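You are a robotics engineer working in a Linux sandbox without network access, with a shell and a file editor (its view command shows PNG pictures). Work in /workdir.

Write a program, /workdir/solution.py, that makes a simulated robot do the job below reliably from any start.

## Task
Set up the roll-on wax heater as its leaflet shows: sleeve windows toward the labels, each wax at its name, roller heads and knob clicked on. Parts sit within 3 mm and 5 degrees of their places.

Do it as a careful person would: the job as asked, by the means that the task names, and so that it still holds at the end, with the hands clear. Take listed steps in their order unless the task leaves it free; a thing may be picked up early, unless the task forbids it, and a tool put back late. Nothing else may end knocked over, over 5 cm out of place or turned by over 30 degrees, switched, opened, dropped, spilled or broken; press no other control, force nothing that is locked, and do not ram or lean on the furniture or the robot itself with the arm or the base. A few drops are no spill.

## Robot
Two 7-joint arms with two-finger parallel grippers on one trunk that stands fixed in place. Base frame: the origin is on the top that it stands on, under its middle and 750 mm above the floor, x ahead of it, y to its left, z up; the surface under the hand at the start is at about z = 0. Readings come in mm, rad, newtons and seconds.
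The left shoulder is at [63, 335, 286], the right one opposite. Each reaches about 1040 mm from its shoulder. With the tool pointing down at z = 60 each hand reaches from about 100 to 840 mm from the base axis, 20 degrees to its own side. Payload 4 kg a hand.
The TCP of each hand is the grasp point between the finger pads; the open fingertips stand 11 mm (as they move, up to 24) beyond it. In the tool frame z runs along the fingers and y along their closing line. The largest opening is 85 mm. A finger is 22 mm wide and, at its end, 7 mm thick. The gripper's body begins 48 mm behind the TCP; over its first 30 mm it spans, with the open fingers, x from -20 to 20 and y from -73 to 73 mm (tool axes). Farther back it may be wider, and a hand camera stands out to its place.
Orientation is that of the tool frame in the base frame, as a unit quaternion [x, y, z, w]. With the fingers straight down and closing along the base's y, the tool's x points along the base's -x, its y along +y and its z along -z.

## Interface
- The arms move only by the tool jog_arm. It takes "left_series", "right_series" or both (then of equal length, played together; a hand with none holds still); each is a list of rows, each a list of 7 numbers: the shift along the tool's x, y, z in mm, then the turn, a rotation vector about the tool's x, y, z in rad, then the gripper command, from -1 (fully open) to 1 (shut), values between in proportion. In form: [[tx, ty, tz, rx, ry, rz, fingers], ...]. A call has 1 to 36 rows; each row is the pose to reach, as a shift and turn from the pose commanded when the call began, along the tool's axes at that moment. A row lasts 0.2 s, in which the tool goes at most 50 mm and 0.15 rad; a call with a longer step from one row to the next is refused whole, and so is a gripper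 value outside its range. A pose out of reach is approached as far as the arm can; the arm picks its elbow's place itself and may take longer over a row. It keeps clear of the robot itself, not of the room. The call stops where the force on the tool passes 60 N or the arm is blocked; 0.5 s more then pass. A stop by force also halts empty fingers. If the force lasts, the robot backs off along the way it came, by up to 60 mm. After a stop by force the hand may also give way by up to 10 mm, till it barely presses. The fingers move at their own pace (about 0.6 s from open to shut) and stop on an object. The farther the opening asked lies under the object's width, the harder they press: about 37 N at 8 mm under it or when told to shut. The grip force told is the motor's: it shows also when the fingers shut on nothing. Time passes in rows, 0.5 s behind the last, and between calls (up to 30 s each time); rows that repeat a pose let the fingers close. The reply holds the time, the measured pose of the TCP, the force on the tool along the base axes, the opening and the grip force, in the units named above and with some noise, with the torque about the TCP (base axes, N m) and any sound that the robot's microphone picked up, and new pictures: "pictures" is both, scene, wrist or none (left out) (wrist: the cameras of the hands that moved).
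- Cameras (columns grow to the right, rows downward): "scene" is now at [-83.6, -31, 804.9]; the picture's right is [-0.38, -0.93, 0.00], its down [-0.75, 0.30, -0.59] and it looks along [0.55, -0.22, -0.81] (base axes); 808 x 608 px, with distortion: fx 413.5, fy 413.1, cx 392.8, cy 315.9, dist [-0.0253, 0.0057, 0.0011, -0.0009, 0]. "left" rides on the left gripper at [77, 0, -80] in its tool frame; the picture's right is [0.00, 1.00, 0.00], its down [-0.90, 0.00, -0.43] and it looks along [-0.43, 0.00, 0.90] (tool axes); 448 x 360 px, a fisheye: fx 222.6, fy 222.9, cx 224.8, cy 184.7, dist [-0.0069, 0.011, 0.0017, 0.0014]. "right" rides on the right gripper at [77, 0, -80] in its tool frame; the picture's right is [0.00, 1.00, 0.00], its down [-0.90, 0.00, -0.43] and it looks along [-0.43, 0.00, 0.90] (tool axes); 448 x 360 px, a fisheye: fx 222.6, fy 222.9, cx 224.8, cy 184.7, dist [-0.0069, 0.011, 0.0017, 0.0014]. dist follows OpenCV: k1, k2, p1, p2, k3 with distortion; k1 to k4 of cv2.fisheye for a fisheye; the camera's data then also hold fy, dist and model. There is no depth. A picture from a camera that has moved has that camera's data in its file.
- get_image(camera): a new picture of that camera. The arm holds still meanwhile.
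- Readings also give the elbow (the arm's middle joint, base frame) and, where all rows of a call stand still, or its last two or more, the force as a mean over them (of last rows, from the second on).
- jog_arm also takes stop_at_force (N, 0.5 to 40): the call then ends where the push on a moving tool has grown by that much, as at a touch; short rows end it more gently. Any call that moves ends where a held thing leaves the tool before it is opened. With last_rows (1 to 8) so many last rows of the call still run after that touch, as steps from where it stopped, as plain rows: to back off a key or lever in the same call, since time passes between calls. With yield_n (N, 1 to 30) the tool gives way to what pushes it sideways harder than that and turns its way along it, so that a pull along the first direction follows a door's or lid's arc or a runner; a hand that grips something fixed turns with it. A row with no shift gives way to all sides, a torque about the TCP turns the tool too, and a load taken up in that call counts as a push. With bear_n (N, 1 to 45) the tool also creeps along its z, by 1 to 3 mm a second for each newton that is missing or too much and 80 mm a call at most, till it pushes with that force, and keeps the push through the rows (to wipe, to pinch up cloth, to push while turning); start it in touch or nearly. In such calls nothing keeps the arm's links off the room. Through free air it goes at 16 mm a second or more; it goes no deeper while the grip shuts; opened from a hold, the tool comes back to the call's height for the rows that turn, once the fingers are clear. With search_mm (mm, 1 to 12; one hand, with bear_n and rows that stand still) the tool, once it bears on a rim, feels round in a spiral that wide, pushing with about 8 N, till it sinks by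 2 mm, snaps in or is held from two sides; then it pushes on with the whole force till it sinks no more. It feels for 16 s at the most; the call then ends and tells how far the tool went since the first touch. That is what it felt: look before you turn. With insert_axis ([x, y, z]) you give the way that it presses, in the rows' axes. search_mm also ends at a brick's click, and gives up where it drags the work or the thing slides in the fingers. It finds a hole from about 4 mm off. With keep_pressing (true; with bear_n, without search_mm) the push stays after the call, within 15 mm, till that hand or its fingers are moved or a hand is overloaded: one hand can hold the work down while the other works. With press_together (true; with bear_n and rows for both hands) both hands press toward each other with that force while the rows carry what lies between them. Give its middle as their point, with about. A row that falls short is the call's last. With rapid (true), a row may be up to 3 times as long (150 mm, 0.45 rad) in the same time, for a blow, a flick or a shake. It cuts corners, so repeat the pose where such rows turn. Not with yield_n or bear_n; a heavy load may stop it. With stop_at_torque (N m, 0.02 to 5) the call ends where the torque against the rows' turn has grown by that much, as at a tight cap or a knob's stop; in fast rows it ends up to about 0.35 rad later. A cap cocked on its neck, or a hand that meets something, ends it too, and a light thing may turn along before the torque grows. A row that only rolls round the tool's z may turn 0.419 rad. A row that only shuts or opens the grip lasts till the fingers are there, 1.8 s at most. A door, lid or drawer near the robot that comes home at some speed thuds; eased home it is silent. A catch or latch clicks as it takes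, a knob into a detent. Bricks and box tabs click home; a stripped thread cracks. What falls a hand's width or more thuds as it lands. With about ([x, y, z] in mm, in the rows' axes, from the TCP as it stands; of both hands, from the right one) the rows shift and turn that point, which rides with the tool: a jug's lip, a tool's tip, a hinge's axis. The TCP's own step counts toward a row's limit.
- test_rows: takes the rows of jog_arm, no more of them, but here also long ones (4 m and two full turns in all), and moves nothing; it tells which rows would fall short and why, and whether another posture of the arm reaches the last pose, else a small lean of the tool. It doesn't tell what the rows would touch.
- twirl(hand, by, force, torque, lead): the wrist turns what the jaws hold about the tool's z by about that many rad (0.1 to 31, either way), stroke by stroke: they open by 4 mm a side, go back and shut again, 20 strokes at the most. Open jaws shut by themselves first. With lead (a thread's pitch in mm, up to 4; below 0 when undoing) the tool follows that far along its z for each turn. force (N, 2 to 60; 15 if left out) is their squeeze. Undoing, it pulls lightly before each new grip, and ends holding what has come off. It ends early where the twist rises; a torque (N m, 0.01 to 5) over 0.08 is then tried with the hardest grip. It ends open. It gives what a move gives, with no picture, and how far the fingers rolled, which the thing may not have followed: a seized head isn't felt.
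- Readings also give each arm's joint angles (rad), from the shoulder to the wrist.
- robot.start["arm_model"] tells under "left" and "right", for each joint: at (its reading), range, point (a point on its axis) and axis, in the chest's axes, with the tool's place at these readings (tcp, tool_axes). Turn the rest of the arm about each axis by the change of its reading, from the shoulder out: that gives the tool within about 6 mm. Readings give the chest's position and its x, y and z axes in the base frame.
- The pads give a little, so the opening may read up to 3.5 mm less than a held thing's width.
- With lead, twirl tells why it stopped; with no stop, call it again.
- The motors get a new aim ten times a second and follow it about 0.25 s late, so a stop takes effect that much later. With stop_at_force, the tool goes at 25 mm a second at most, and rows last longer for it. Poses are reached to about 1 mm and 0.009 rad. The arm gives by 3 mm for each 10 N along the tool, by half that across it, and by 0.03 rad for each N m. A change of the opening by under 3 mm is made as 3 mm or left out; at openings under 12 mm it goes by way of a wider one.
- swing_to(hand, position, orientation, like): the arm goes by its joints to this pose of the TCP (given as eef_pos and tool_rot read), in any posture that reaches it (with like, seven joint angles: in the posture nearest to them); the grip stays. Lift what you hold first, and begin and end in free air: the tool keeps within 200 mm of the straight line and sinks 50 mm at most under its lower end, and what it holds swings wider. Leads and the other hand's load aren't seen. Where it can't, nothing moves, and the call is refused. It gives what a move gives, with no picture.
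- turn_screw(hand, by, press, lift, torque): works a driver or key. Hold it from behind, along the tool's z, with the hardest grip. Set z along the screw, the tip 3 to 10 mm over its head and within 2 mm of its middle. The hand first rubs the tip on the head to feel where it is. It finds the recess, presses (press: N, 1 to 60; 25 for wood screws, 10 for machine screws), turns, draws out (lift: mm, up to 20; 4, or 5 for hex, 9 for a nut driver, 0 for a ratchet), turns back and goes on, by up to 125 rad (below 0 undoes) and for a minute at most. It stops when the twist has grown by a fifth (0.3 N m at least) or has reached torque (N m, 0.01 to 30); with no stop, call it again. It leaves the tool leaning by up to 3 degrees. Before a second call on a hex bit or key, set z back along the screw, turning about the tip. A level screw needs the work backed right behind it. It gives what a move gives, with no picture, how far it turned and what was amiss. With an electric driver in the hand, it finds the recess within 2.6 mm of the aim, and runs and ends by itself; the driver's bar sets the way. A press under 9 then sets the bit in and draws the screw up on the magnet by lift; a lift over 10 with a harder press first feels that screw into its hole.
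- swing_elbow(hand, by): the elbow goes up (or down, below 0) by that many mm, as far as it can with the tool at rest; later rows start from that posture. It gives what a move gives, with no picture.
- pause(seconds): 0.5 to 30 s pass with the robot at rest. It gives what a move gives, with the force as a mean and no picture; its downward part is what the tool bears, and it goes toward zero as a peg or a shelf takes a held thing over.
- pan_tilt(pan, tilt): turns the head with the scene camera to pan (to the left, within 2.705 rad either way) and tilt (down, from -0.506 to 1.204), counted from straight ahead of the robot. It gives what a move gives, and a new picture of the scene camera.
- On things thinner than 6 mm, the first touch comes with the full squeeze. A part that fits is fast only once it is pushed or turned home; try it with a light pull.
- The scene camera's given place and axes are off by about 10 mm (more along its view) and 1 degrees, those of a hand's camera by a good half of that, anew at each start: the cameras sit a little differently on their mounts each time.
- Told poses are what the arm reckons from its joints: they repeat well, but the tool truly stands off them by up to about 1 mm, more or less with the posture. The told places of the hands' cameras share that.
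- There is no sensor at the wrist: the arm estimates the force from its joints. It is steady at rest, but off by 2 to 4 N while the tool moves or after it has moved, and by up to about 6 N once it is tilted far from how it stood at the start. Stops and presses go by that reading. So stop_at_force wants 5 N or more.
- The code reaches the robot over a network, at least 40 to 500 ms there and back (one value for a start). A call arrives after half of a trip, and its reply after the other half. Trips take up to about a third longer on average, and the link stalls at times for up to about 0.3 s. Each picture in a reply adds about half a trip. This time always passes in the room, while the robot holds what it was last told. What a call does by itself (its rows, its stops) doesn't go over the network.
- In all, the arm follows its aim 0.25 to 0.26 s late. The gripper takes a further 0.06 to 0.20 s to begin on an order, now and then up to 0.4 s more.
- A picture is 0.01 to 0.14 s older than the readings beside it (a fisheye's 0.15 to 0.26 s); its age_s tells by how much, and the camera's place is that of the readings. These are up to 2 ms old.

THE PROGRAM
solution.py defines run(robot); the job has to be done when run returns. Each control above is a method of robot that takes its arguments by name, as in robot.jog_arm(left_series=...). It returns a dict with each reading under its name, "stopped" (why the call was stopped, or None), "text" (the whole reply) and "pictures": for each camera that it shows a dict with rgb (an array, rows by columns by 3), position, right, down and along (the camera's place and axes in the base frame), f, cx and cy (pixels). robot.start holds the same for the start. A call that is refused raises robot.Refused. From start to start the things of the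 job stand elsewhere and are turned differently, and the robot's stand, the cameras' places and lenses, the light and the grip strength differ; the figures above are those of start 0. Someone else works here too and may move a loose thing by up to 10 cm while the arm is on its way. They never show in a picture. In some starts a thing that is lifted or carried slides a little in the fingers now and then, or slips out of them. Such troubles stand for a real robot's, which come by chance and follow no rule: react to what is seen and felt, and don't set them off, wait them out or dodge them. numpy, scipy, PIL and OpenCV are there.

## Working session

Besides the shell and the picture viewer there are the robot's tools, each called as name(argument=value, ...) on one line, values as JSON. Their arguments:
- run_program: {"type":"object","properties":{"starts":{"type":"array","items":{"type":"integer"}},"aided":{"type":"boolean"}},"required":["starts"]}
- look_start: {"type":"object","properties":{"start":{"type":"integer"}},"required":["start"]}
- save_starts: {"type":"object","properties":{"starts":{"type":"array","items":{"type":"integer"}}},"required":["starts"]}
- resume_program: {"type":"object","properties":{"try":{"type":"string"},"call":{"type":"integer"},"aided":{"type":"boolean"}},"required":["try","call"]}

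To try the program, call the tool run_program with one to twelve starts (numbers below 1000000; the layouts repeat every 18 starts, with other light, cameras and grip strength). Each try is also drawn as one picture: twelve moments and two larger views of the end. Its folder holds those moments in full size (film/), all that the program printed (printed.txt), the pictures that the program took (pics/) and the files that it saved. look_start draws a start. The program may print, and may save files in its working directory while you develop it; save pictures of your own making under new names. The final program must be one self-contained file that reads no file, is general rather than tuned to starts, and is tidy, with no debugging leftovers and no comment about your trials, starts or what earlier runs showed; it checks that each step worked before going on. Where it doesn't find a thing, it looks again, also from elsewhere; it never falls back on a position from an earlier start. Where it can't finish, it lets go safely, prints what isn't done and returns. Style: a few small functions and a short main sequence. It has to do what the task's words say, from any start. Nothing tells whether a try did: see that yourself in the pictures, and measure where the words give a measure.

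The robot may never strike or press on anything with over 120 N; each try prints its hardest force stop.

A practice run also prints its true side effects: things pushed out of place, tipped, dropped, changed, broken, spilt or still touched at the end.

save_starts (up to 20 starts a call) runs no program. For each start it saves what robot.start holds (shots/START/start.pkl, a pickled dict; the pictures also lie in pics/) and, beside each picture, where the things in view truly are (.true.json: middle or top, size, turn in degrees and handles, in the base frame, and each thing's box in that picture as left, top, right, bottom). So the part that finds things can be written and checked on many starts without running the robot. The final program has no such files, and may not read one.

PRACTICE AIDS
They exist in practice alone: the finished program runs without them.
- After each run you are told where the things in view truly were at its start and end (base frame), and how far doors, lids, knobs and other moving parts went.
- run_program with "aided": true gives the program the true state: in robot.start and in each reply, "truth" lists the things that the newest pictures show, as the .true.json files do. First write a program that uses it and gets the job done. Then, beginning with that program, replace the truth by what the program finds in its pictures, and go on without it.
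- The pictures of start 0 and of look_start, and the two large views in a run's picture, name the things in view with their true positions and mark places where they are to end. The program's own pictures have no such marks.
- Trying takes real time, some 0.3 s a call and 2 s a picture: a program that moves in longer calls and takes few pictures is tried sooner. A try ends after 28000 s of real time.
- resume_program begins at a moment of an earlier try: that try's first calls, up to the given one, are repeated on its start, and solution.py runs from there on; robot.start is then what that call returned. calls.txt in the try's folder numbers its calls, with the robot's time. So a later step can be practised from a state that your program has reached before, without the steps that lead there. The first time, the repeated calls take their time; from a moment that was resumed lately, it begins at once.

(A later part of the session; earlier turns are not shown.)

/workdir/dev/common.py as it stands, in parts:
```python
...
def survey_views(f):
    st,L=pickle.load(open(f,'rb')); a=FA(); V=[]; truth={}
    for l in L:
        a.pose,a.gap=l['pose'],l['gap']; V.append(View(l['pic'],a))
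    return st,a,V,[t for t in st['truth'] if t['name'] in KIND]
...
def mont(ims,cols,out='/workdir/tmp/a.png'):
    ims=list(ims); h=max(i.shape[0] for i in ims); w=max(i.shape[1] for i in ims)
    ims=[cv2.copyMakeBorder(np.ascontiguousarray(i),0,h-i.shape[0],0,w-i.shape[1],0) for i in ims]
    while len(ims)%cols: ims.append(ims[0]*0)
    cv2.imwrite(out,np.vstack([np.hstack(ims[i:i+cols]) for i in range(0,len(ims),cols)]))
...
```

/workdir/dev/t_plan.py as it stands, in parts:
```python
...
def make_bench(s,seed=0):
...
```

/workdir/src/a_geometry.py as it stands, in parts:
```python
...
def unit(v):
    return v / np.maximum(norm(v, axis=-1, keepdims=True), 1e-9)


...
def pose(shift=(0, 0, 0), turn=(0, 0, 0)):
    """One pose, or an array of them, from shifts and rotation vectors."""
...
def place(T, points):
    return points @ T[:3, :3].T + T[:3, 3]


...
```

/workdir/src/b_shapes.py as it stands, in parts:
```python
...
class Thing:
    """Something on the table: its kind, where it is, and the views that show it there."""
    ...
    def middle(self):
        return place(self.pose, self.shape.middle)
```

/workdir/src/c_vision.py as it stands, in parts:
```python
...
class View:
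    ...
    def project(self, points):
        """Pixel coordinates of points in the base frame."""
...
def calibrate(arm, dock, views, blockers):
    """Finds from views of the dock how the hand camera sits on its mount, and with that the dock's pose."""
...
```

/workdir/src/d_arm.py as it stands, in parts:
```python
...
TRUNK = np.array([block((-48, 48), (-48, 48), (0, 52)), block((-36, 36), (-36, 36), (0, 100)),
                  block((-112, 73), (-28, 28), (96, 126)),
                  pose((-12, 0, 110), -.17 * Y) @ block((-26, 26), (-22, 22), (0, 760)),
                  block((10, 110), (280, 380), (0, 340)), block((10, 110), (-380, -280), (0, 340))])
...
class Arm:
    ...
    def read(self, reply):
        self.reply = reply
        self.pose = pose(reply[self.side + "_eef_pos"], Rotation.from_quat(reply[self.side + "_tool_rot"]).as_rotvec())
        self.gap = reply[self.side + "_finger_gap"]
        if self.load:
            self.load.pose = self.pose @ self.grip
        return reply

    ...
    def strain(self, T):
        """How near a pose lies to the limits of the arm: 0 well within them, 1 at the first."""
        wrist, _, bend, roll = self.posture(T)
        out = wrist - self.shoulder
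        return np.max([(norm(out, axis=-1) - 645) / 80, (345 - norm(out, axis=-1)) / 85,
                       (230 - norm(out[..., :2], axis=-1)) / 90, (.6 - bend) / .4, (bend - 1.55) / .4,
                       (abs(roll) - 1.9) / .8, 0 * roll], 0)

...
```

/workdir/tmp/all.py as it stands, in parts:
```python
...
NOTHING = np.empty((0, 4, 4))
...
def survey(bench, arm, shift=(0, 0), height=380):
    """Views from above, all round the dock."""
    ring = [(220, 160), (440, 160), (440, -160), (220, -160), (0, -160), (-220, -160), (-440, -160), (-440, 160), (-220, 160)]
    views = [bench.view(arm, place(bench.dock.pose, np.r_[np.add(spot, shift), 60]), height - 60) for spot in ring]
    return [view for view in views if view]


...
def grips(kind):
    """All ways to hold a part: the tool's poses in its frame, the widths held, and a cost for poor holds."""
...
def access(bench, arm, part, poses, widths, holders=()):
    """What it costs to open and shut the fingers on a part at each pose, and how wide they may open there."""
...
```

```bash
cd /workdir && cat > tmp/t.py <<'EOF'
__name__='x'
exec(open('/workdir/dev/t_plan.py').read())
for s,p in ((0,(372,-451)),(7,(591,-669)),(13,(827,-453)),(10,(838,370)),(14,(880,376)),(5,(57,70))):
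    b=make_bench(s); part=min(b.loose,key=lambda t:norm(t.middle[:2]-p))
    H,W,C=grips(part.kind); print(s,part.kind,len(H),'axis',part.pose[:3,2],'x',part.pose[:3,0],'dir',unit((part.middle-b.arms[0].shoulder)[:2]))
    for a in b.arms:
        P=part.pose@H; c,o=access(b,a,part,P,W); ok=np.isfinite(c); cone=(P[:,2,2]<-.45)&(abs(P[:,2,1])<.65)
        print('  ',a.side,ok.sum(),'reach',(cone&(a.strain(P)<.93)).sum(),'min strain',a.strain(P[cone]).min().round(2),sorted({(int(w),int(round(np.degrees(np.arccos(-h[2,2].clip(-1,1))))),int(np.sign(h[2,0]))) for h,w in zip(H[ok],W[ok])}))
EOF
python3 tmp/t.py
```

```text
0 aloe 1552 axis [-0.99 -0.1   0.  ] x [ 0.1  -0.99  0.  ] dir [ 0.93 -0.36]
   right 40 reach 101 min strain 0.0 [(50, 90, -1), (50, 90, 1), (50, 105, -1)]
   left 0 reach 0 min strain 2.05 []
7 aloe 1552 axis [ 0.17 -0.98  0.  ] x [0.98 0.17 0.  ] dir [ 0.84 -0.54]
   right 126 reach 207 min strain 0.0 [(50, 75, -1), (50, 75, 1), (50, 90, -1), (50, 90, 1), (50, 105, -1), (50, 105, 1), (50, 120, -1), (50, 120, 1), (50, 135, -1), (50, 135, 1)]
   left 0 reach 0 min strain 2.29 []
13 honey 1552 axis [0.87 0.5  0.  ] x [-0.5   0.87  0.  ] dir [ 0.99 -0.16]
   right 43 reach 130 min strain -0.0 [(50, 105, -1), (50, 105, 1), (50, 120, -1), (50, 120, 1), (50, 135, 1)]
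   left 0 reach 0 min strain 5.21 []
10 sleeve 992 axis [0. 0. 1.] x [ 0.09 -1.    0.  ] dir [1.   0.05]
   left 0 reach 30 min strain -0.0 []
   right 0 reach 0 min strain 2.32 []
14 sleeve 992 axis [0. 0. 1.] x [ 0.36 -0.93  0.  ] dir [1.   0.06]
   left 0 reach 61 min strain -0.0 []
   right 0 reach 0 min strain 2.07 []
5 sleeve 992 axis [-0.78  0.63  0.  ] x [-0.63 -0.78  0.  ] dir [-0.01  1.  ]
   right 0 reach 158 min strain 0.0 []
   left 0 reach 62 min strain 0.0 []
```

```bash
cd /workdir && cat > tmp/t.py <<'EOF'
exec(open('/workdir/dev/common.py').read())
def wire(im,v,B,sc,col=(0,0,255)):
    for b in B:
        for ax in range(3):
            for s1,s2 in product((-1,1),repeat=2):
                p=np.zeros((12,3)); p[:,ax]=np.linspace(-1,1,12); p[:,(ax+1)%3]=s1; p[:,(ax+2)%3]=s2
                cv2.polylines(im,[((v.project(place(b,p))+.5)*sc).astype(np.int32)],False,col,1)
ims=[]
for f,idx in (('runs/005_start5/survey.pkl',(8,9,10,11)),('runs/005_start14/survey.pkl',(4,5))):
    st,a,V,tr=survey_views(f); a.side='x'
    d=[t for t in tr if t['name']=='heater dock'][0]
    dock=Thing('dock',pose((*d['centre'][:2],8),np.radians(d['yaw'])*Z)); calibrate(a,dock,V,NOTHING)
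    for i in idx:
        v=V[i]; im=cv2.resize(v.picture['rgb'][...,::-1],None,fx=3,fy=3,interpolation=cv2.INTER_CUBIC); wire(im,v,TRUNK[:4],3)
        c=(v.project(np.array([10,10,60.]))*3).astype(int).clip(320,(448*3-320,1080-320)); ims.append(im[c[1]-320:c[1]+320,c[0]-320:c[0]+320])
mont(ims,3)
EOF
python3 tmp/t.py
```

```text
(no output)
```

View /workdir/tmp/a.png

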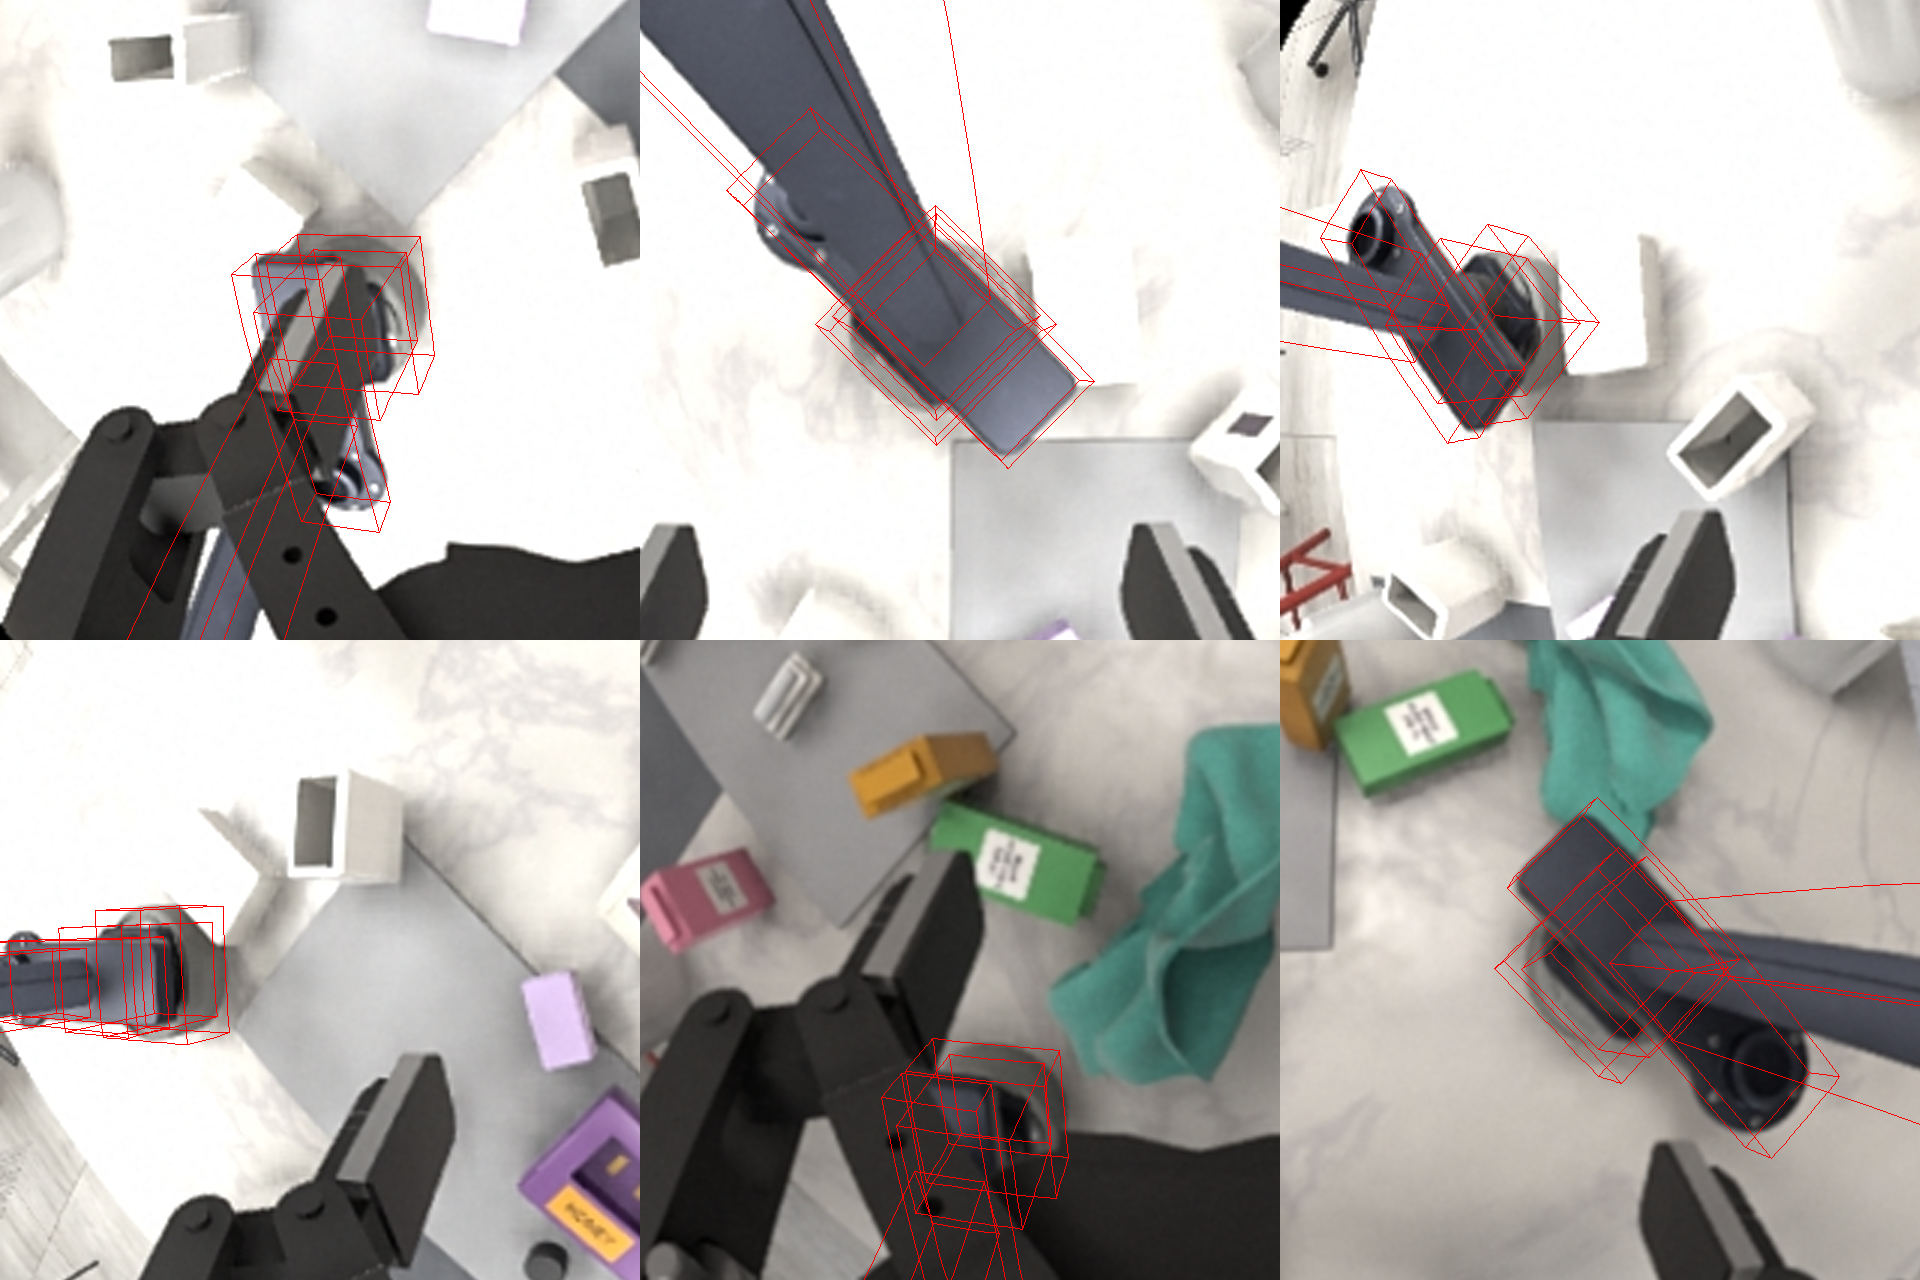

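```bash
cd /workdir && ls -la . src dev && wc -l src/*.py && cat src/a_geometry.py src/b_shapes.py
```

```text
.:
total 52
drwxr-xr-x  9 agent agent  4096 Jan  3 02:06 .
drwxr-xr-x 22 root  root   4096 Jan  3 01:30 ..
drwxr-xr-x  2 agent agent  4096 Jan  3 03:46 dev
drwxr-xr-x  2 agent agent  4096 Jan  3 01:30 pics
drwxr-xr-x 13 agent agent  4096 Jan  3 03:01 runs
drwxr-xr-x 20 agent agent  4096 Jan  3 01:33 shots
-rw-r--r--  1 agent agent 11766 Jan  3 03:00 solution.py
drwxr-xr-x  2 agent agent  4096 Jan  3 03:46 src
drwxr-xr-x  3 agent agent  4096 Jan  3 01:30 start0
drwxr-xr-x  2 agent agent  4096 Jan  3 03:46 tmp

dev:
total 112
drwxr-xr-x 2 agent agent 4096 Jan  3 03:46 .
drwxr-xr-x 9 agent agent 4096 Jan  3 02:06 ..
-rw-r--r-- 1 agent agent 3436 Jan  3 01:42 base.py
-rw-r--r-- 1 agent agent 2521 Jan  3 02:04 col.py
-rw-r--r-- 1 agent agent 2819 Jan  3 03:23 common.py
-rw-r--r-- 1 agent agent  942 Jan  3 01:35 e1.py
-rw-r--r-- 1 agent agent 1941 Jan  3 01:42 e2.py
-rw-r--r-- 1 agent agent  789 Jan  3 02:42 log.py
-rw-r--r-- 1 agent agent 6043 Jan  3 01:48 meas.py
-rw-r--r-- 1 agent agent 4543 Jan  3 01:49 meas2.py
-rw-r--r-- 1 agent agent 1888 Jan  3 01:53 meas3.py
-rw-r--r-- 1 agent agent  679 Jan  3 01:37 mont.py
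-rw-r--r-- 1 agent agent 2531 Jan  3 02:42 phys.py
-rw-r--r-- 1 agent agent 4224 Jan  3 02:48 phys2.py
-rw-r--r-- 1 agent agent 1505 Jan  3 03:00 phys3.py
-rw-r--r-- 1 agent agent 1587 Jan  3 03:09 t_bias.py
-rw-r--r-- 1 agent agent 2036 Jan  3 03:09 t_bias2.py
-rw-r--r-- 1 agent agent 1081 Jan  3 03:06 t_cal.py
-rw-r--r-- 1 agent agent  745 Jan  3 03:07 t_cal2.py
-rw-r--r-- 1 agent agent  606 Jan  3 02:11 t_dock.py
-rw-r--r-- 1 agent agent  861 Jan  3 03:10 t_leaf.py
-rw-r--r-- 1 agent agent 1215 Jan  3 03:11 t_leaf2.py
-rw-r--r-- 1 agent agent 1029 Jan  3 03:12 t_leaf3.py
-rw-r--r-- 1 agent agent 1060 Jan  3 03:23 t_loc.py
-rw-r--r-- 1 agent agent 3448 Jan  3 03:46 t_plan.py

src:
total 76
drwxr-xr-x 2 agent agent  4096 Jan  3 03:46 .
drwxr-xr-x 9 agent agent  4096 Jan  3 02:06 ..
-rw-r--r-- 1 agent agent  3560 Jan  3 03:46 a_geometry.py
-rw-r--r-- 1 agent agent  6425 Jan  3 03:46 b_shapes.py
-rw-r--r-- 1 agent agent 17183 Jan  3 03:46 c_vision.py
-rw-r--r-- 1 agent agent  7754 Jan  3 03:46 d_arm.py
-rw-r--r-- 1 agent agent 13646 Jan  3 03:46 e_bench.py
-rw-r--r-- 1 agent agent  7939 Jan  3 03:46 f_plan.py
-rw-r--r-- 1 agent agent  1591 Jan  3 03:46 g_job.py
   97 src/a_geometry.py
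  116 src/b_shapes.py
  298 src/c_vision.py
  146 src/d_arm.py
  257 src/e_bench.py
  135 src/f_plan.py
   32 src/g_job.py
 1081 total
"""Sets up the roll-on wax heater in the leaflet's order: knob, sleeves, cartridges, heads, covers.

Every thing is a small solid model whose edges are fitted to the hand cameras' pictures.
Lengths are in mm, angles in rad; a pose is a 4 x 4 matrix in the base frame.
"""
from collections import namedtuple
from functools import cache, cached_property
from itertools import product

import cv2
import numpy as np
from numpy.linalg import inv, norm
from scipy.optimize import least_squares
from scipy.spatial.transform import Rotation

X, Y, Z = np.eye(3)
PI = np.pi
NOTHING = np.empty((0, 4, 4))


class Trouble(Exception):
    """A step did not work; the message says what was seen or felt."""


# ---------------------------------------------------------------- geometry

def unit(v):
    return v / np.maximum(norm(v, axis=-1, keepdims=True), 1e-9)


def dot(a, b):
    return np.sum(a * b, axis=-1)


def pose(shift=(0, 0, 0), turn=(0, 0, 0)):
    """One pose, or an array of them, from shifts and rotation vectors."""
    shift, turn = np.broadcast_arrays(np.array(shift, float), np.array(turn, float))
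    T = np.tile(np.eye(4), shift.shape[:-1] + (1, 1))
    T[..., :3, :3] = Rotation.from_rotvec(turn.reshape(-1, 3).copy()).as_matrix().reshape(shift.shape + (3,))
    T[..., :3, 3] = shift
    return T


def frame(x, y, z, origin):
    """The pose (or poses) with these axes and this origin."""
    top = np.stack(np.broadcast_arrays(x, y, z, origin), -1)
    return np.concatenate([top, np.broadcast_to([0., 0, 0, 1], top.shape[:-2] + (1, 4))], -2)


def between(A, B):
    """The shift and turn that lead from pose A to pose B, in A's axes."""
    T = inv(A) @ B
    return np.concatenate([T[..., :3, 3], Rotation.from_matrix(T[..., :3, :3]).as_rotvec()], -1)


def place(T, points):
    return points @ T[:3, :3].T + T[:3, 3]


def raised(T, by):
    return pose(np.multiply.outer(by, Z)) @ T


def block(xs, ys, zs):
    """A box between these bounds, as the matrix that maps the cube -1..1 onto it."""
    bounds = np.sort(np.array([xs, ys, zs], float))
    return frame(*np.diag(bounds[:, 1] - bounds[:, 0]) / 2, bounds.mean(1))


def grown(blocks, by):
    out = blocks.copy()
    out[..., :3, :3] *= np.maximum(1 + by / norm(out[..., :3, :3], axis=-2, keepdims=True), .01)
    return out


def clearance(moving, fixed, enough=30):
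    """For each row of moving blocks, a lower bound of its distance from the fixed blocks."""
    span = abs(moving[..., :3, :3]).sum(-1)[:, :, None] + abs(fixed[:, :3, :3]).sum(-1)
    apart = (abs(moving[:, :, None, :3, 3] - fixed[:, :3, 3]) - span).max(-1)
    row, i, j = np.nonzero(apart < enough)
    a, b = moving[row, i, :3].swapaxes(1, 2), fixed[j, :3].swapaxes(1, 2)
    crossed = np.cross(a[:, :3, None], b[:, None, :3]).reshape(-1, 9, 3) + 1e-4 * Z
    axes = unit(np.concatenate([a[:, :3], b[:, :3], crossed], 1)).swapaxes(1, 2)
    gaps = abs((a[:, 3:] - b[:, 3:]) @ axes)[:, 0] - abs(a[:, :3] @ axes).sum(1) - abs(b[:, :3] @ axes).sum(1)
    least = np.full(len(moving), float(enough))
    np.minimum.at(least, row, gaps.max(1))
    return least


def crossed_by(points, eye, blocks):
    """Which of the blocks (rows) lie between each point (columns) and the eye."""
    into = inv(blocks)
    start = points @ into[:, :3, :3].swapaxes(1, 2) + into[:, None, :3, 3]
    way = (into[:, :3, :3] @ eye + into[:, :3, 3])[:, None] - start + 1e-9
    low, high = (-1 - start) / way, (1 - start) / way
    return np.minimum(np.maximum(low, high).min(2), 1) > np.maximum(np.minimum(low, high).max(2), 0)


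# ---------------------------------------------------------------- models of the things

HUES = {"honey": (37, 20, .16), "rose": (340, 24, .13), "aloe": (128, 28, .13), "violet": (278, 30, .07),
        "teal": (172, 18, .25)}         # hue and its tolerance in degrees, least saturation
COLOURS = [*HUES, "grey", "ink", "dark"]                # "dark" means darker than what lies around it
FRONT, BACK, UNDER = pose(turn=PI / 2 * X), pose(turn=-PI / 2 * X), pose(turn=PI * X)
POCKETS = {"honey": -105, "rose": -20, "aloe": 65}
BOARD_TOP = 8.


def rectangle(length, width, x=0, y=0):
    return np.array([(-1, -1), (1, -1), (1, 1), (-1, 1)]) * (length / 2, width / 2) + (x, y)


def circle(diameter, x=0, y=0):
    angles = np.arange(16) * PI / 8
    return np.c_[np.cos(angles), np.sin(angles)] * diameter / 2 / np.cos(PI / 16) + (x, y)


def prism(outline, low, high, colour, chamfer=0., at=np.eye(4)):
    """The edges and the block of a solid; where low equals high, the edges of a flat patch."""
    corners = np.c_[outline, np.zeros(len(outline))]
    ahead = np.roll(corners, -1, 0)
    outward = unit(np.cross(ahead - corners, Z))
    edges = []
    for a, b, out, before in zip(corners, ahead, outward, np.roll(outward, 1, 0)):
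        edges.append((a + high * Z, b + high * Z, Z, out, chamfer, "patch" if low == high else "rim"))
        if low < high:
            edges.append((a + low * Z, b + low * Z, -Z, out, chamfer, "rim"))
            edges.append((a + low * Z, a + high * Z, before, out, *((chamfer, "rim") if len(outline) == 4 else (0, "round"))))
    edges = [(*place(at, np.array([a, b])), at[:3, :3] @ m, at[:3, :3] @ n, bevel, style, COLOURS.index(colour))
             for a, b, m, n, bevel, style in edges]
    return edges, at @ block(*zip(outline.min(0), outline.max(0)), (low, high)) if low < high else None


class Shape:
    """A thing's solid blocks, and points sampled along its edges. Its origin is the middle of its foot."""

    def __init__(self, spacing, *pieces):
        rows, blocks = [], []
        for edges, solid in pieces:
            blocks += [] if solid is None else [solid]
            for a, b, m, n, chamfer, style, colour in edges:
                length, inset = norm(b - a), 1 + chamfer
                count = max(int(length / spacing), 1)
                rows += [(a + unit(b - a) * (inset + (length - 2 * inset) * (k + .5) / count), unit(b - a), m, n,
                          chamfer, style, colour, len(blocks) - 1) for k in range(count)]
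        (self.points, self.along, self.face, self.other_face, self.chamfer, self.style, self.colour,
         self.owner) = map(np.array, zip(*rows))
        self.blocks = np.array(blocks)
        self.middle = self.blocks[0, :3, 3]
        self.size = 2 * norm(self.blocks[0, :3, :3], axis=0)

    def outline(self, eye):
        """The edge points as they look from the eye, the way into their faces, their slack, and which show."""
        sight = unit(eye - self.points)
        a, b = dot(sight, self.face), dot(sight, self.other_face)
        patch, swap = self.style == "patch", ((b > a) & (self.style != "patch"))[:, None]
        shown, averted = np.where(swap, self.other_face, self.face), np.where(swap, self.face, self.other_face)
        crease = (np.minimum(a, b) > 0) & ~patch
        share = np.where(crease, .5, a + b > 0)[:, None]
        points = self.points - self.chamfer[:, None] * (share * shown + (1 - share) * averted)
        smooth = self.style == "round"
        shows = np.where(smooth, a * b < 0, dot(sight, shown) > .15)
        return points, np.where(smooth[:, None], -shown, -averted), .6 * self.chamfer * crease, shows


def cartridge(wax):
    return Shape(5, prism(rectangle(50, 26), 0, 102, wax, .7),
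                 prism(rectangle(36, 34, 0, 50), 13, 13, "grey", at=FRONT),
                 prism(rectangle(36, 34, 0, -50), 13, 13, "grey", at=BACK),
                 prism(rectangle(35.5, 13.5), 102, 110, wax))


SHEET = pose(turn=np.radians(62) * X)   # the leaflet's face; on it, the rows (from, to, height) of print and of paper
PRINTED = [(-195, -60, 288), (-40, 105, 288), (-190, -115, 194), (-95, -35, 168), (15, 85, 178), (115, 185, 175),
           (120, 170, 208), (-185, -115, 38), (-85, -15, 36), (15, 85, 62), (115, 190, 65)]
BLANK = [(-190, -110, 232), (-90, -10, 234), (10, 190, 238), (-190, -120, 158), (10, 90, 148), (110, 190, 148),
         (-170, -50, 112), (10, 190, 112), (-190, 0, 10), (10, 90, 24), (110, 190, 28)]
SHAPES = {
    "dock": Shape(6, prism(rectangle(310, 90), 0, 36, "violet", 3),
                  *(prism(rectangle(63, 39, x, 8), 36, 36, "dark") for x in POCKETS.values()),
                  *(prism(rectangle(56, 22, x, -27), 36.2, 36.2, wax) for wax, x in POCKETS.items())),
    "board": Shape(20, prism(rectangle(760, 200), 0, BOARD_TOP, "grey")),
    "leaflet": Shape(99, prism(rectangle(436, 312, 0, 150), -100, 8, "grey", at=SHEET),
                     prism(rectangle(436, 210, 0, 97), 0, 10, "grey")),
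    "knob": Shape(5, prism(circle(30), 0, 19, "dark", 1.5), prism(rectangle(6, 6), 0, 0, "dark", at=UNDER)),
    "sleeve": Shape(5, prism(rectangle(62, 38), 0, 88, "grey", 2.4), prism(rectangle(51, 27), 88, 88, "dark"),
                    prism(rectangle(18, 42, 0, 52), 19, 19, "dark", at=FRONT)),
    **{wax: cartridge(wax) for wax in POCKETS},
    "head": Shape(4, prism(rectangle(56, 32), 0, 12, "grey", 1.5),
                  prism(rectangle(36.5, 14.5), 0, 0, "dark", at=UNDER),
                  prism(rectangle(48, 22), 12, 22, "grey"),
                  prism(circle(12, 0, 23), -22, 22, "grey", at=frame(Y, Z, X, 0 * X))),
    "cover": Shape(4, prism(rectangle(56, 32), 0, 24, "violet", 2), prism(rectangle(49, 23), 0, 0, "dark", at=UNDER)),
}
PARTS = [kind for kind in SHAPES if kind not in ("dock", "board", "leaflet")]
RESTS = [0 * X, PI / 2 * X, PI / 2 * Y]                 # standing, on the broad side, on the narrow side


class Thing:
    """Something on the table: its kind, where it is, and the views that show it there."""

    def __init__(self, kind, where, views=()):
        self.kind, self.shape, self.pose, self.views = kind, SHAPES[kind], where, list(views)
        self.score = 0.                 # how well the views bear it out

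    @property
    def blocks(self):
        return self.pose @ self.shape.blocks

    @property
    def middle(self):
        return place(self.pose, self.shape.middle)
```

```bash
cd /workdir && cat src/c_vision.py
```

```text
# ---------------------------------------------------------------- seeing

NEUTRAL = .4                            # the support of an edge that tells neither for nor against a model


def ramp(value, low, high):
    return np.clip((value - low) / (high - low), 0, 1)


class View:
    """A picture with its camera; for a hand camera also the arm, whose fingers hide a part of it."""

    def __init__(self, picture, arm=None):
        self.picture, self.arm = picture, arm
        self.told = frame(*(np.array(picture[key], float) for key in ("right", "down", "along", "position")))
        self.fingers = NOTHING
        if arm:
            self.fingers = arm.pose @ grown(hand_blocks(arm.gap, fingertip(arm.gap))[:9], 1)

    @property
    def pose(self):
        return self.told @ self.arm.mount if self.arm else self.told

    @cached_property
    def image(self):
        """The picture, smoothed, with its greys made neutral and its brightness made alike."""
        rgb = cv2.GaussianBlur(self.picture["rgb"].astype(np.float32), (0, 0), .6)
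        greys = rgb[(rgb.min(2) > 60) & (rgb.max(2) < 245) & (rgb.min(2) > .72 * rgb.max(2))]
        return rgb / (np.median(greys / greys.mean(1, keepdims=True), 0) * np.percentile(greys, 75)).astype(np.float32)

    @cached_property
    def colours(self):
        """How well each pixel suits each of the COLOURS; glare suits any light colour in part."""
        hue, saturation, value = cv2.split(cv2.cvtColor(cv2.GaussianBlur(self.image, (0, 0), .7), cv2.COLOR_RGB2HSV))
        glare = ramp(self.picture["rgb"].min(2), 235, 250)
        tints = [ramp(abs((hue - middle + 180) % 360 - 180), 1.3 * spread, .8 * spread) * ramp(value, .1, .2)
                 * ramp(saturation, .6 * least, 1.4 * least) for middle, spread, least in HUES.values()]
        grey = np.maximum(1 - np.max(tints, 0), glare)
        pale = value * (1 - saturation)
        ink = ramp(pale / (cv2.morphologyEx(pale, cv2.MORPH_CLOSE, np.ones((31, 31))) + .01), .88, .6)
        return (255 * np.array([*np.maximum(tints, .7 * glare), grey, ink, np.ones_like(grey)])).astype(np.uint8)

    def project(self, points):
        """Pixel coordinates of points in the base frame."""
        lens, T = self.picture, self.pose
        x, y, z = np.moveaxis((points - T[:3, 3]) @ T[:3, :3], -1, 0)
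        side, k = np.hypot(x, y) + 1e-9, lens["dist"]
        if lens["model"] == "fisheye":
            angle = np.arctan2(side, z)
            scale = angle * np.polyval([*k[::-1], 1], angle ** 2) / side
        else:
            slope = side / np.maximum(z, .5 * side)
            scale = slope * np.polyval([k[1], k[0], 1], slope ** 2) / side
        return np.stack([lens["f"] * scale * x + lens["cx"], lens["fy"] * scale * y + lens["cy"]], -1)

    def sees(self, points, blockers):
        """Which points are in the picture with neither the fingers nor a blocker before them."""
        pixels, (rows, columns) = self.project(points), self.image.shape[:2]
        off_middle = abs(pixels - (columns / 2, rows / 2))
        inside = (off_middle < (columns / 2 - 5, rows / 2 - 5)).all(1) & (norm(off_middle, axis=1) < .49 * columns)
        eye, blockers = self.pose[:3, 3], np.concatenate([self.fingers, blockers])
        way, to_block = points.mean(0) - eye, blockers[:, :3, 3] - eye
        off_line = norm(to_block - np.clip(to_block @ way / (way @ way), 0, 1)[:, None] * way, axis=1)
        near = off_line < norm(blockers[:, :3, :3], axis=(1, 2)) + norm(points - points.mean(0), axis=1).max()
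        return inside & ~crossed_by(points, eye, blockers[near]).any(0)


def match_edges(view, shape, T, reach, blockers):
    """Looks for the model's edges within reach pixels of where they should be.

    Gives for each edge point that shows: its place, the pixels that it moves across its edge for
    each mm, whether it bounds a flat patch, the offset of the edge found, a weight for fitting,
    and the support (0 to 1) for it.
    """
    eye = place(inv(T), view.pose[:3, 3])
    points, inward, slack, shows = shape.outline(eye)
    others = np.arange(len(shape.blocks))[:, None] != shape.owner
    shows &= ~(crossed_by(points, eye, grown(shape.blocks, -1)) & others).any(0)
    points = place(T, points)
    shows &= view.sees(points, blockers)
    if not shows.any():
        return np.empty((0, 3)), np.empty((0, 3)), *np.empty((4, 0))
    points, colour = points[shows], shape.colour[shows]
    pixels = view.project(points)
    jacobian = (view.project(points[:, None] + .1 * np.eye(3)) - pixels[:, None]) / .1
    along, inward = (np.einsum("nk,nkp->np", v[shows] @ T[:3, :3].T, jacobian) for v in (shape.along, inward))
    along = unit(along)
    across = along[:, ::-1] * (1, -1)
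    across *= np.where(dot(across, inward) > 0, -1, 1)[:, None]

    steps = np.arange(-2 * reach - 6, 2 * reach + 5) / 2
    line = pixels[:, None] + steps[:, None] * across[:, None]
    left, middle, right = (cv2.remap(view.image, (line + k * along[:, None]).astype(np.float32), None, cv2.INTER_CUBIC)
                           for k in (-1.2, 0, 1.2))
    profile = (left + middle + right) / 3
    rise = profile[:, 6:] - profile[:, 4:-2]
    slope, skew = norm(rise, axis=2), norm(right - left, axis=2)[:, 5:-1] / 2.4
    column, row = np.clip(line[:, 1:-5].round().astype(int), 0, np.array(view.image.shape[1::-1]) - 1).transpose(2, 0, 1)
    suits = view.colours[colour[:, None], row, column] / 255 * ((colour != COLOURS.index("dark"))[:, None] | (rise.sum(2) > 0))
    quality = (suits * slope ** 2 / (slope ** 2 + 2 * skew ** 2 + .04 ** 2))[:, 1:-1]
    quality *= (slope[:, 1:-1] >= slope[:, 2:]) & (slope[:, 1:-1] > slope[:, :-2])
    steps, each = steps[6:-2], np.arange(len(points))
    best = np.argmax(quality * slope[:, 1:-1] ** .3 * np.exp(-.8 * (steps / reach) ** 2), 1)
    a, b, c = (slope[each, best + k] for k in range(3))
    offset = steps[best] + np.clip(.25 * (a - c) / np.minimum(a - 2 * b + c, -1e-6), -.25, .25)

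    gain = np.einsum("nkp,np->nk", jacobian, across)
    spread = .5 ** 2 + (slack[shows] * norm(gain, axis=1)) ** 2
    weight = quality[each, best] ** 2 * np.minimum(b / .1, 1) / (spread + offset ** 2 * (2 / reach) ** 2) / 4
    support = quality[each, best] * np.exp(-offset ** 2 / (2 * spread + 1.5))
    support[(view.picture["rgb"][row, column].min((1, 2)) > 245)] = NEUTRAL
    return points, gain, shape.style[shows] == "patch", offset, weight, support


def normal_equations(matches, T):
    """Least squares for the shift and turn of the frame T that would carry the points onto their edges.

    Blur makes light shapes look larger and dark ones smaller, so rims and patches may each swell a little.
    """
    points, gain, patch, offset, weight, _ = (np.concatenate(column) for column in zip(*matches))
    rows = np.c_[gain @ T[:3, :3], np.cross(points - T[:3, 3], gain) @ T[:3, :3], patch, 1 - patch]
    matrix, pull = rows.T @ (rows * weight[:, None]), rows.T @ (weight * offset)
    share = matrix[:6, 6:] @ inv(matrix[6:, 6:] + np.eye(2) / .3 ** 2)
    return matrix[:6, :6] - share @ matrix[6:, :6], pull[:6] - share @ pull[6:]


def fit(shape, T, views, blockers, doubt, reaches=(5, 4, 3, 2, 2, 1.5, 1.5), axes=None):
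    """Refines a pose; doubt says how far it may be off along and about the axes (the base's by default).

    Gives the pose and the support of every edge point that shows.
    """
    start = frame(*(np.eye(4) if axes is None else axes)[:3, :3].T, place(T, shape.middle))
    now, attached, firmness = start, inv(start) @ T, 1 / np.array(doubt, float) ** 2
    for reach in reaches:
        matches = [match_edges(view, shape, now @ attached, reach, blockers) for view in views]
        matrix, pull = normal_equations(matches, now)
        step = np.linalg.solve(matrix + np.diag(firmness), pull + firmness * between(now, start))
        now = now @ pose(step[:3], step[3:])
    return now @ attached, np.concatenate([match[-1] for match in matches])


def score(support):
    """The share of a model's edges that the pictures bear out; little where few of them show."""
    return support.sum() / (len(support) + 6)


class Plan:
    """Views redrawn as level maps at any height: what lies at that height agrees among them."""
    CELL, PAD = 2.5, 44

    def __init__(self, views, middle, radius, blockers):
        self.views, self.blockers, self.layers, self.pooled = views, blockers, {}, {}
        count = int(2 * radius / self.CELL / 8) + 1
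        self.size, self.corner = 8 * count, np.array(middle[:2]) - radius
        nodes = (8 * np.arange(count) + 3.5) * self.CELL
        self.nodes = np.stack(np.meshgrid(nodes, nodes), -1) + self.corner

    def layer(self, height):
        """Maps of the edges (as vectors at twice their normal's angle) and of the colours."""
        if height not in self.layers:
            points = np.dstack([self.nodes, np.full(self.nodes.shape[:2], height)])
            total = np.zeros((self.size, self.size, 2 + len(COLOURS)), np.float32)
            for view in self.views:
                sight = view.pose[:3, 3] - points
                weight = view.sees(points.reshape(-1, 3), self.blockers).reshape(points.shape[:2])
                weight = weight * ramp(unit(sight)[..., 2], .4, .8) * (400 / norm(sight, axis=2).clip(300)) ** 2
                weight, pixels = (cv2.resize(np.float32(m), total.shape[:2]) for m in (weight, view.project(points)))
                image = cv2.remap(view.image, pixels, None, cv2.INTER_LINEAR)
                dx, dy = (cv2.Sobel(image, -1, *order, scale=1 / 8) for order in ((1, 0), (0, 1)))
                xx, yy, xy = (cv2.transform(m, np.ones((1, 3))) for m in (dx * dx, dy * dy, dx * dy))
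                tints = [cv2.remap(m, pixels, None, cv2.INTER_LINEAR) / np.float32(255) for m in view.colours]
                total += cv2.merge([m * weight for m in (*(np.array([xx - yy, 2 * xy]) / (xx + yy + .05 ** 2)), *tints)])
            self.layers[height] = np.float16(total / (total[..., -1:] + .15)).transpose(2, 0, 1)
        return self.layers[height]

    def sums(self, points, channels, weights, pool):
        """For each shift on the level, the weighted sum of the layers' channels at the shifted points."""
        size, total = self.size // pool, 0
        stride = 2 if pool == 1 else 1
        for (x, y, z), channel, weight in zip(points, channels, weights):
            key = round(z / 6 / pool) * 6 * pool, channel, pool
            if key not in self.pooled:
                shrunk = cv2.resize(np.float32(self.layer(key[0])[channel]), (size, size), interpolation=cv2.INTER_AREA)
                self.pooled[key] = np.pad(shrunk, self.PAD)
            column, row = (round(v / self.CELL / pool) + self.PAD for v in (x, y))
            total = total + float(weight) * self.pooled[key][row:row + size:stride, column:column + size:stride]
        return total

    def summits(self, merits, yaws, least, count):
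        """The poses at the highest summits of maps of merit, one map for each yaw."""
        best, turn = np.max(merits, 0), np.argmax(merits, 0)
        rows, columns = np.nonzero((best == cv2.dilate(best, np.ones((7, 7)))) & (best > least))
        cell = self.CELL * (self.size // len(best))
        spots = np.c_[columns, rows] * cell + (cell > 2 * self.CELL) * (cell - self.CELL) / 2 + self.corner
        return [pose((*spots[i], 0), yaws[turn[rows[i], columns[i]]] * Z) for i in np.argsort(-best[rows, columns])[:count]]

    def peaks(self, shape, rest, count):
        """The likeliest poses of a shape that lies as in the pose rest, shifted and turned on the level."""
        points, inward, _, shows = shape.outline(place(inv(rest), 1e4 * Z))
        points, inward, along = place(rest, points), inward @ rest[:3, :3].T, shape.along @ rest[:3, :3].T
        keep = np.flatnonzero(shows & (abs(along[:, 2]) < .1))
        keep = keep[::len(keep) // 70 + 1]
        pool, ones = 1 if shape.size.max() < 200 else 4, np.ones(len(keep), int)
        yaws = np.arange(0, 2 * PI if pool > 1 else PI, min(6 * pool / shape.size.max(), .14))
        merits = []
        for yaw in yaws:
            on_edge, within = (place(pose(turn=yaw * Z), p[keep]) for p in (points, points + 4 * inward))
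            doubled = 2 * (yaw + np.arctan2(along[keep, 1], along[keep, 0]))
            edges = self.sums(on_edge, 0 * ones, -np.cos(doubled), pool) + self.sums(on_edge, ones, -np.sin(doubled), pool)
            merits.append(edges * self.sums(within, 2 + shape.colour[keep], ones, pool))
        return [T @ rest for T in self.summits(merits, yaws, .04 * len(keep) ** 2, count)]

    def leaflet(self):
        """The leaflet's pose, told by the pattern of its print; None where that does not show."""
        points = place(SHEET, np.array([(x, y, 0) for a, b, y in PRINTED + BLANK for x in np.linspace(a, b, 4)]))
        weights = np.repeat([1, -2], len(points) // 2) * 2 / len(points)
        yaws, ink = np.arange(0, 2 * PI, .03), [2 + COLOURS.index("ink")] * len(points)
        merits = [self.sums(place(pose(turn=yaw * Z), points), ink, weights, 4) for yaw in yaws]
        return next(iter(self.summits(merits, yaws, .24, 1)), None)


def resting(shape, turn, ground):
    """The pose of a shape that is turned so and rests on the ground, its middle over the origin."""
    T = pose(turn=turn) @ pose(-shape.middle)
    return raised(T, ground - place(T, shape.points)[:, 2].min())



def calibrate(arm, dock, views, blockers):
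    """Finds from views of the dock how the hand camera sits on its mount, and with that the dock's pose."""
    arm_error = np.diag([.3, .3, .3, .001, .001, .001]) ** 2
    for reaches in ((8, 6, 5, 4, 3, 2, 2, 1.5), (3, 2, 1.5, 1.5)):
        sightings = []
        for view in views:
            T, support = fit(dock.shape, dock.pose, [view], blockers, (10, 10, 10, .03, .03, .03), reaches)
            if score(support) > .45 and support.sum() > 50:
                matrix, _ = normal_equations([match_edges(view, dock.shape, T, 1.5, blockers)], T)
                sightings.append((view.told, inv(view.pose) @ T, np.linalg.cholesky(inv(inv(matrix + .001 * np.eye(6)) + arm_error)).T))
        if len(sightings) < 3:
            raise Trouble(f"the {arm.side} camera shows the dock too poorly")

        def misfit(x):
            mount, where = pose(x[:3], x[3:6]), dock.pose @ pose(x[6:9], x[9:])
            return np.r_[x[:3] / 4, x[3:6] / .01, (where[2, 3] - BOARD_TOP) / .7, where[:2, 2] / .003,
                         np.ravel([root @ between(told @ mount @ seen, where) for told, seen, root in sightings])]

        x = least_squares(misfit, np.zeros(12), x_scale=np.tile([1, 1, 1, .003, .003, .003], 2)).x
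        arm.mount, dock.pose = pose(x[:3], x[3:6]), dock.pose @ pose(x[6:9], x[9:])
    dock.views = views


def best_views(views, thing, blockers, count=4):
    """The nearest views that show most of a thing."""
    points = place(thing.pose, thing.shape.points[::9])
    showing = [view for view in views if view.sees(points, blockers).mean() > .6]
    return sorted(showing, key=lambda view: norm(view.pose[:3, 3] - thing.middle))[:count]


def merit(fitted):
    return np.sum(fitted[1] - NEUTRAL)


def settle(thing, views, blockers):
    """Fits a part to the views every way round, and keeps the way that they bear out best."""
    shape, doubt = thing.shape, (8, 8, 6 if len(views) > 1 else 1, .2, .2, .2)
    T, _ = fit(shape, thing.pose, views, blockers, doubt)
    turns = (0 * X, PI * X, PI * Y, PI * Z) if thing.kind == "sleeve" else (0 * X, PI * X)
    ways = [T @ pose(shape.middle, turn) @ pose(-shape.middle) for turn in turns]
    thing.pose, support = max((fit(shape, way, views, blockers, doubt, (4, 3, 2, 1.5, 1.5)) for way in ways), key=merit)
    thing.views, thing.score = views, score(support)
    return thing


def lay_flat(thing, ground, blockers):
    """Takes a part to lie flat on the ground, unless its views clearly show that it does not."""
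    shape, up = thing.shape, thing.pose[:3, abs(thing.pose[2, :3]).argmax()]
    if thing.kind == "knob" and abs(thing.pose[2, 2]) < .7:
        up = Z - thing.pose[:3, 2] * thing.pose[2, 2]
    turn = Rotation.align_vectors(Z, up * np.sign(up[2]))[0] * Rotation.from_matrix(thing.pose[:3, :3])
    flat = pose(thing.middle * (1, 1, 0)) @ resting(shape, turn.as_rotvec(), ground)
    flat, support = fit(shape, flat, thing.views, blockers, (5, 5, .3, .003, .003, .1))
    if score(support) > thing.score - FLAT:
        thing.pose, thing.score = flat, max(thing.score, score(support))


def locate(plan, kinds, rests, ground):
    """Parts of these kinds that the plan's views seem to show lying in one of these ways, the surest first."""
    found = []
    for kind, turn in product(dict.fromkeys(kinds), rests):
        shape = SHAPES[kind]
        for T in plan.peaks(shape, resting(shape, turn, ground), 2 * kinds.count(kind) + 1):
            thing = Thing(kind, T)
            views = best_views(plan.views, thing, plan.blockers)
            if len(views) >= min(len(plan.views), 2):
                found.append(settle(thing, views, plan.blockers))
    return sorted(found, key=lambda thing: -thing.score)
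FLAT = .04
```

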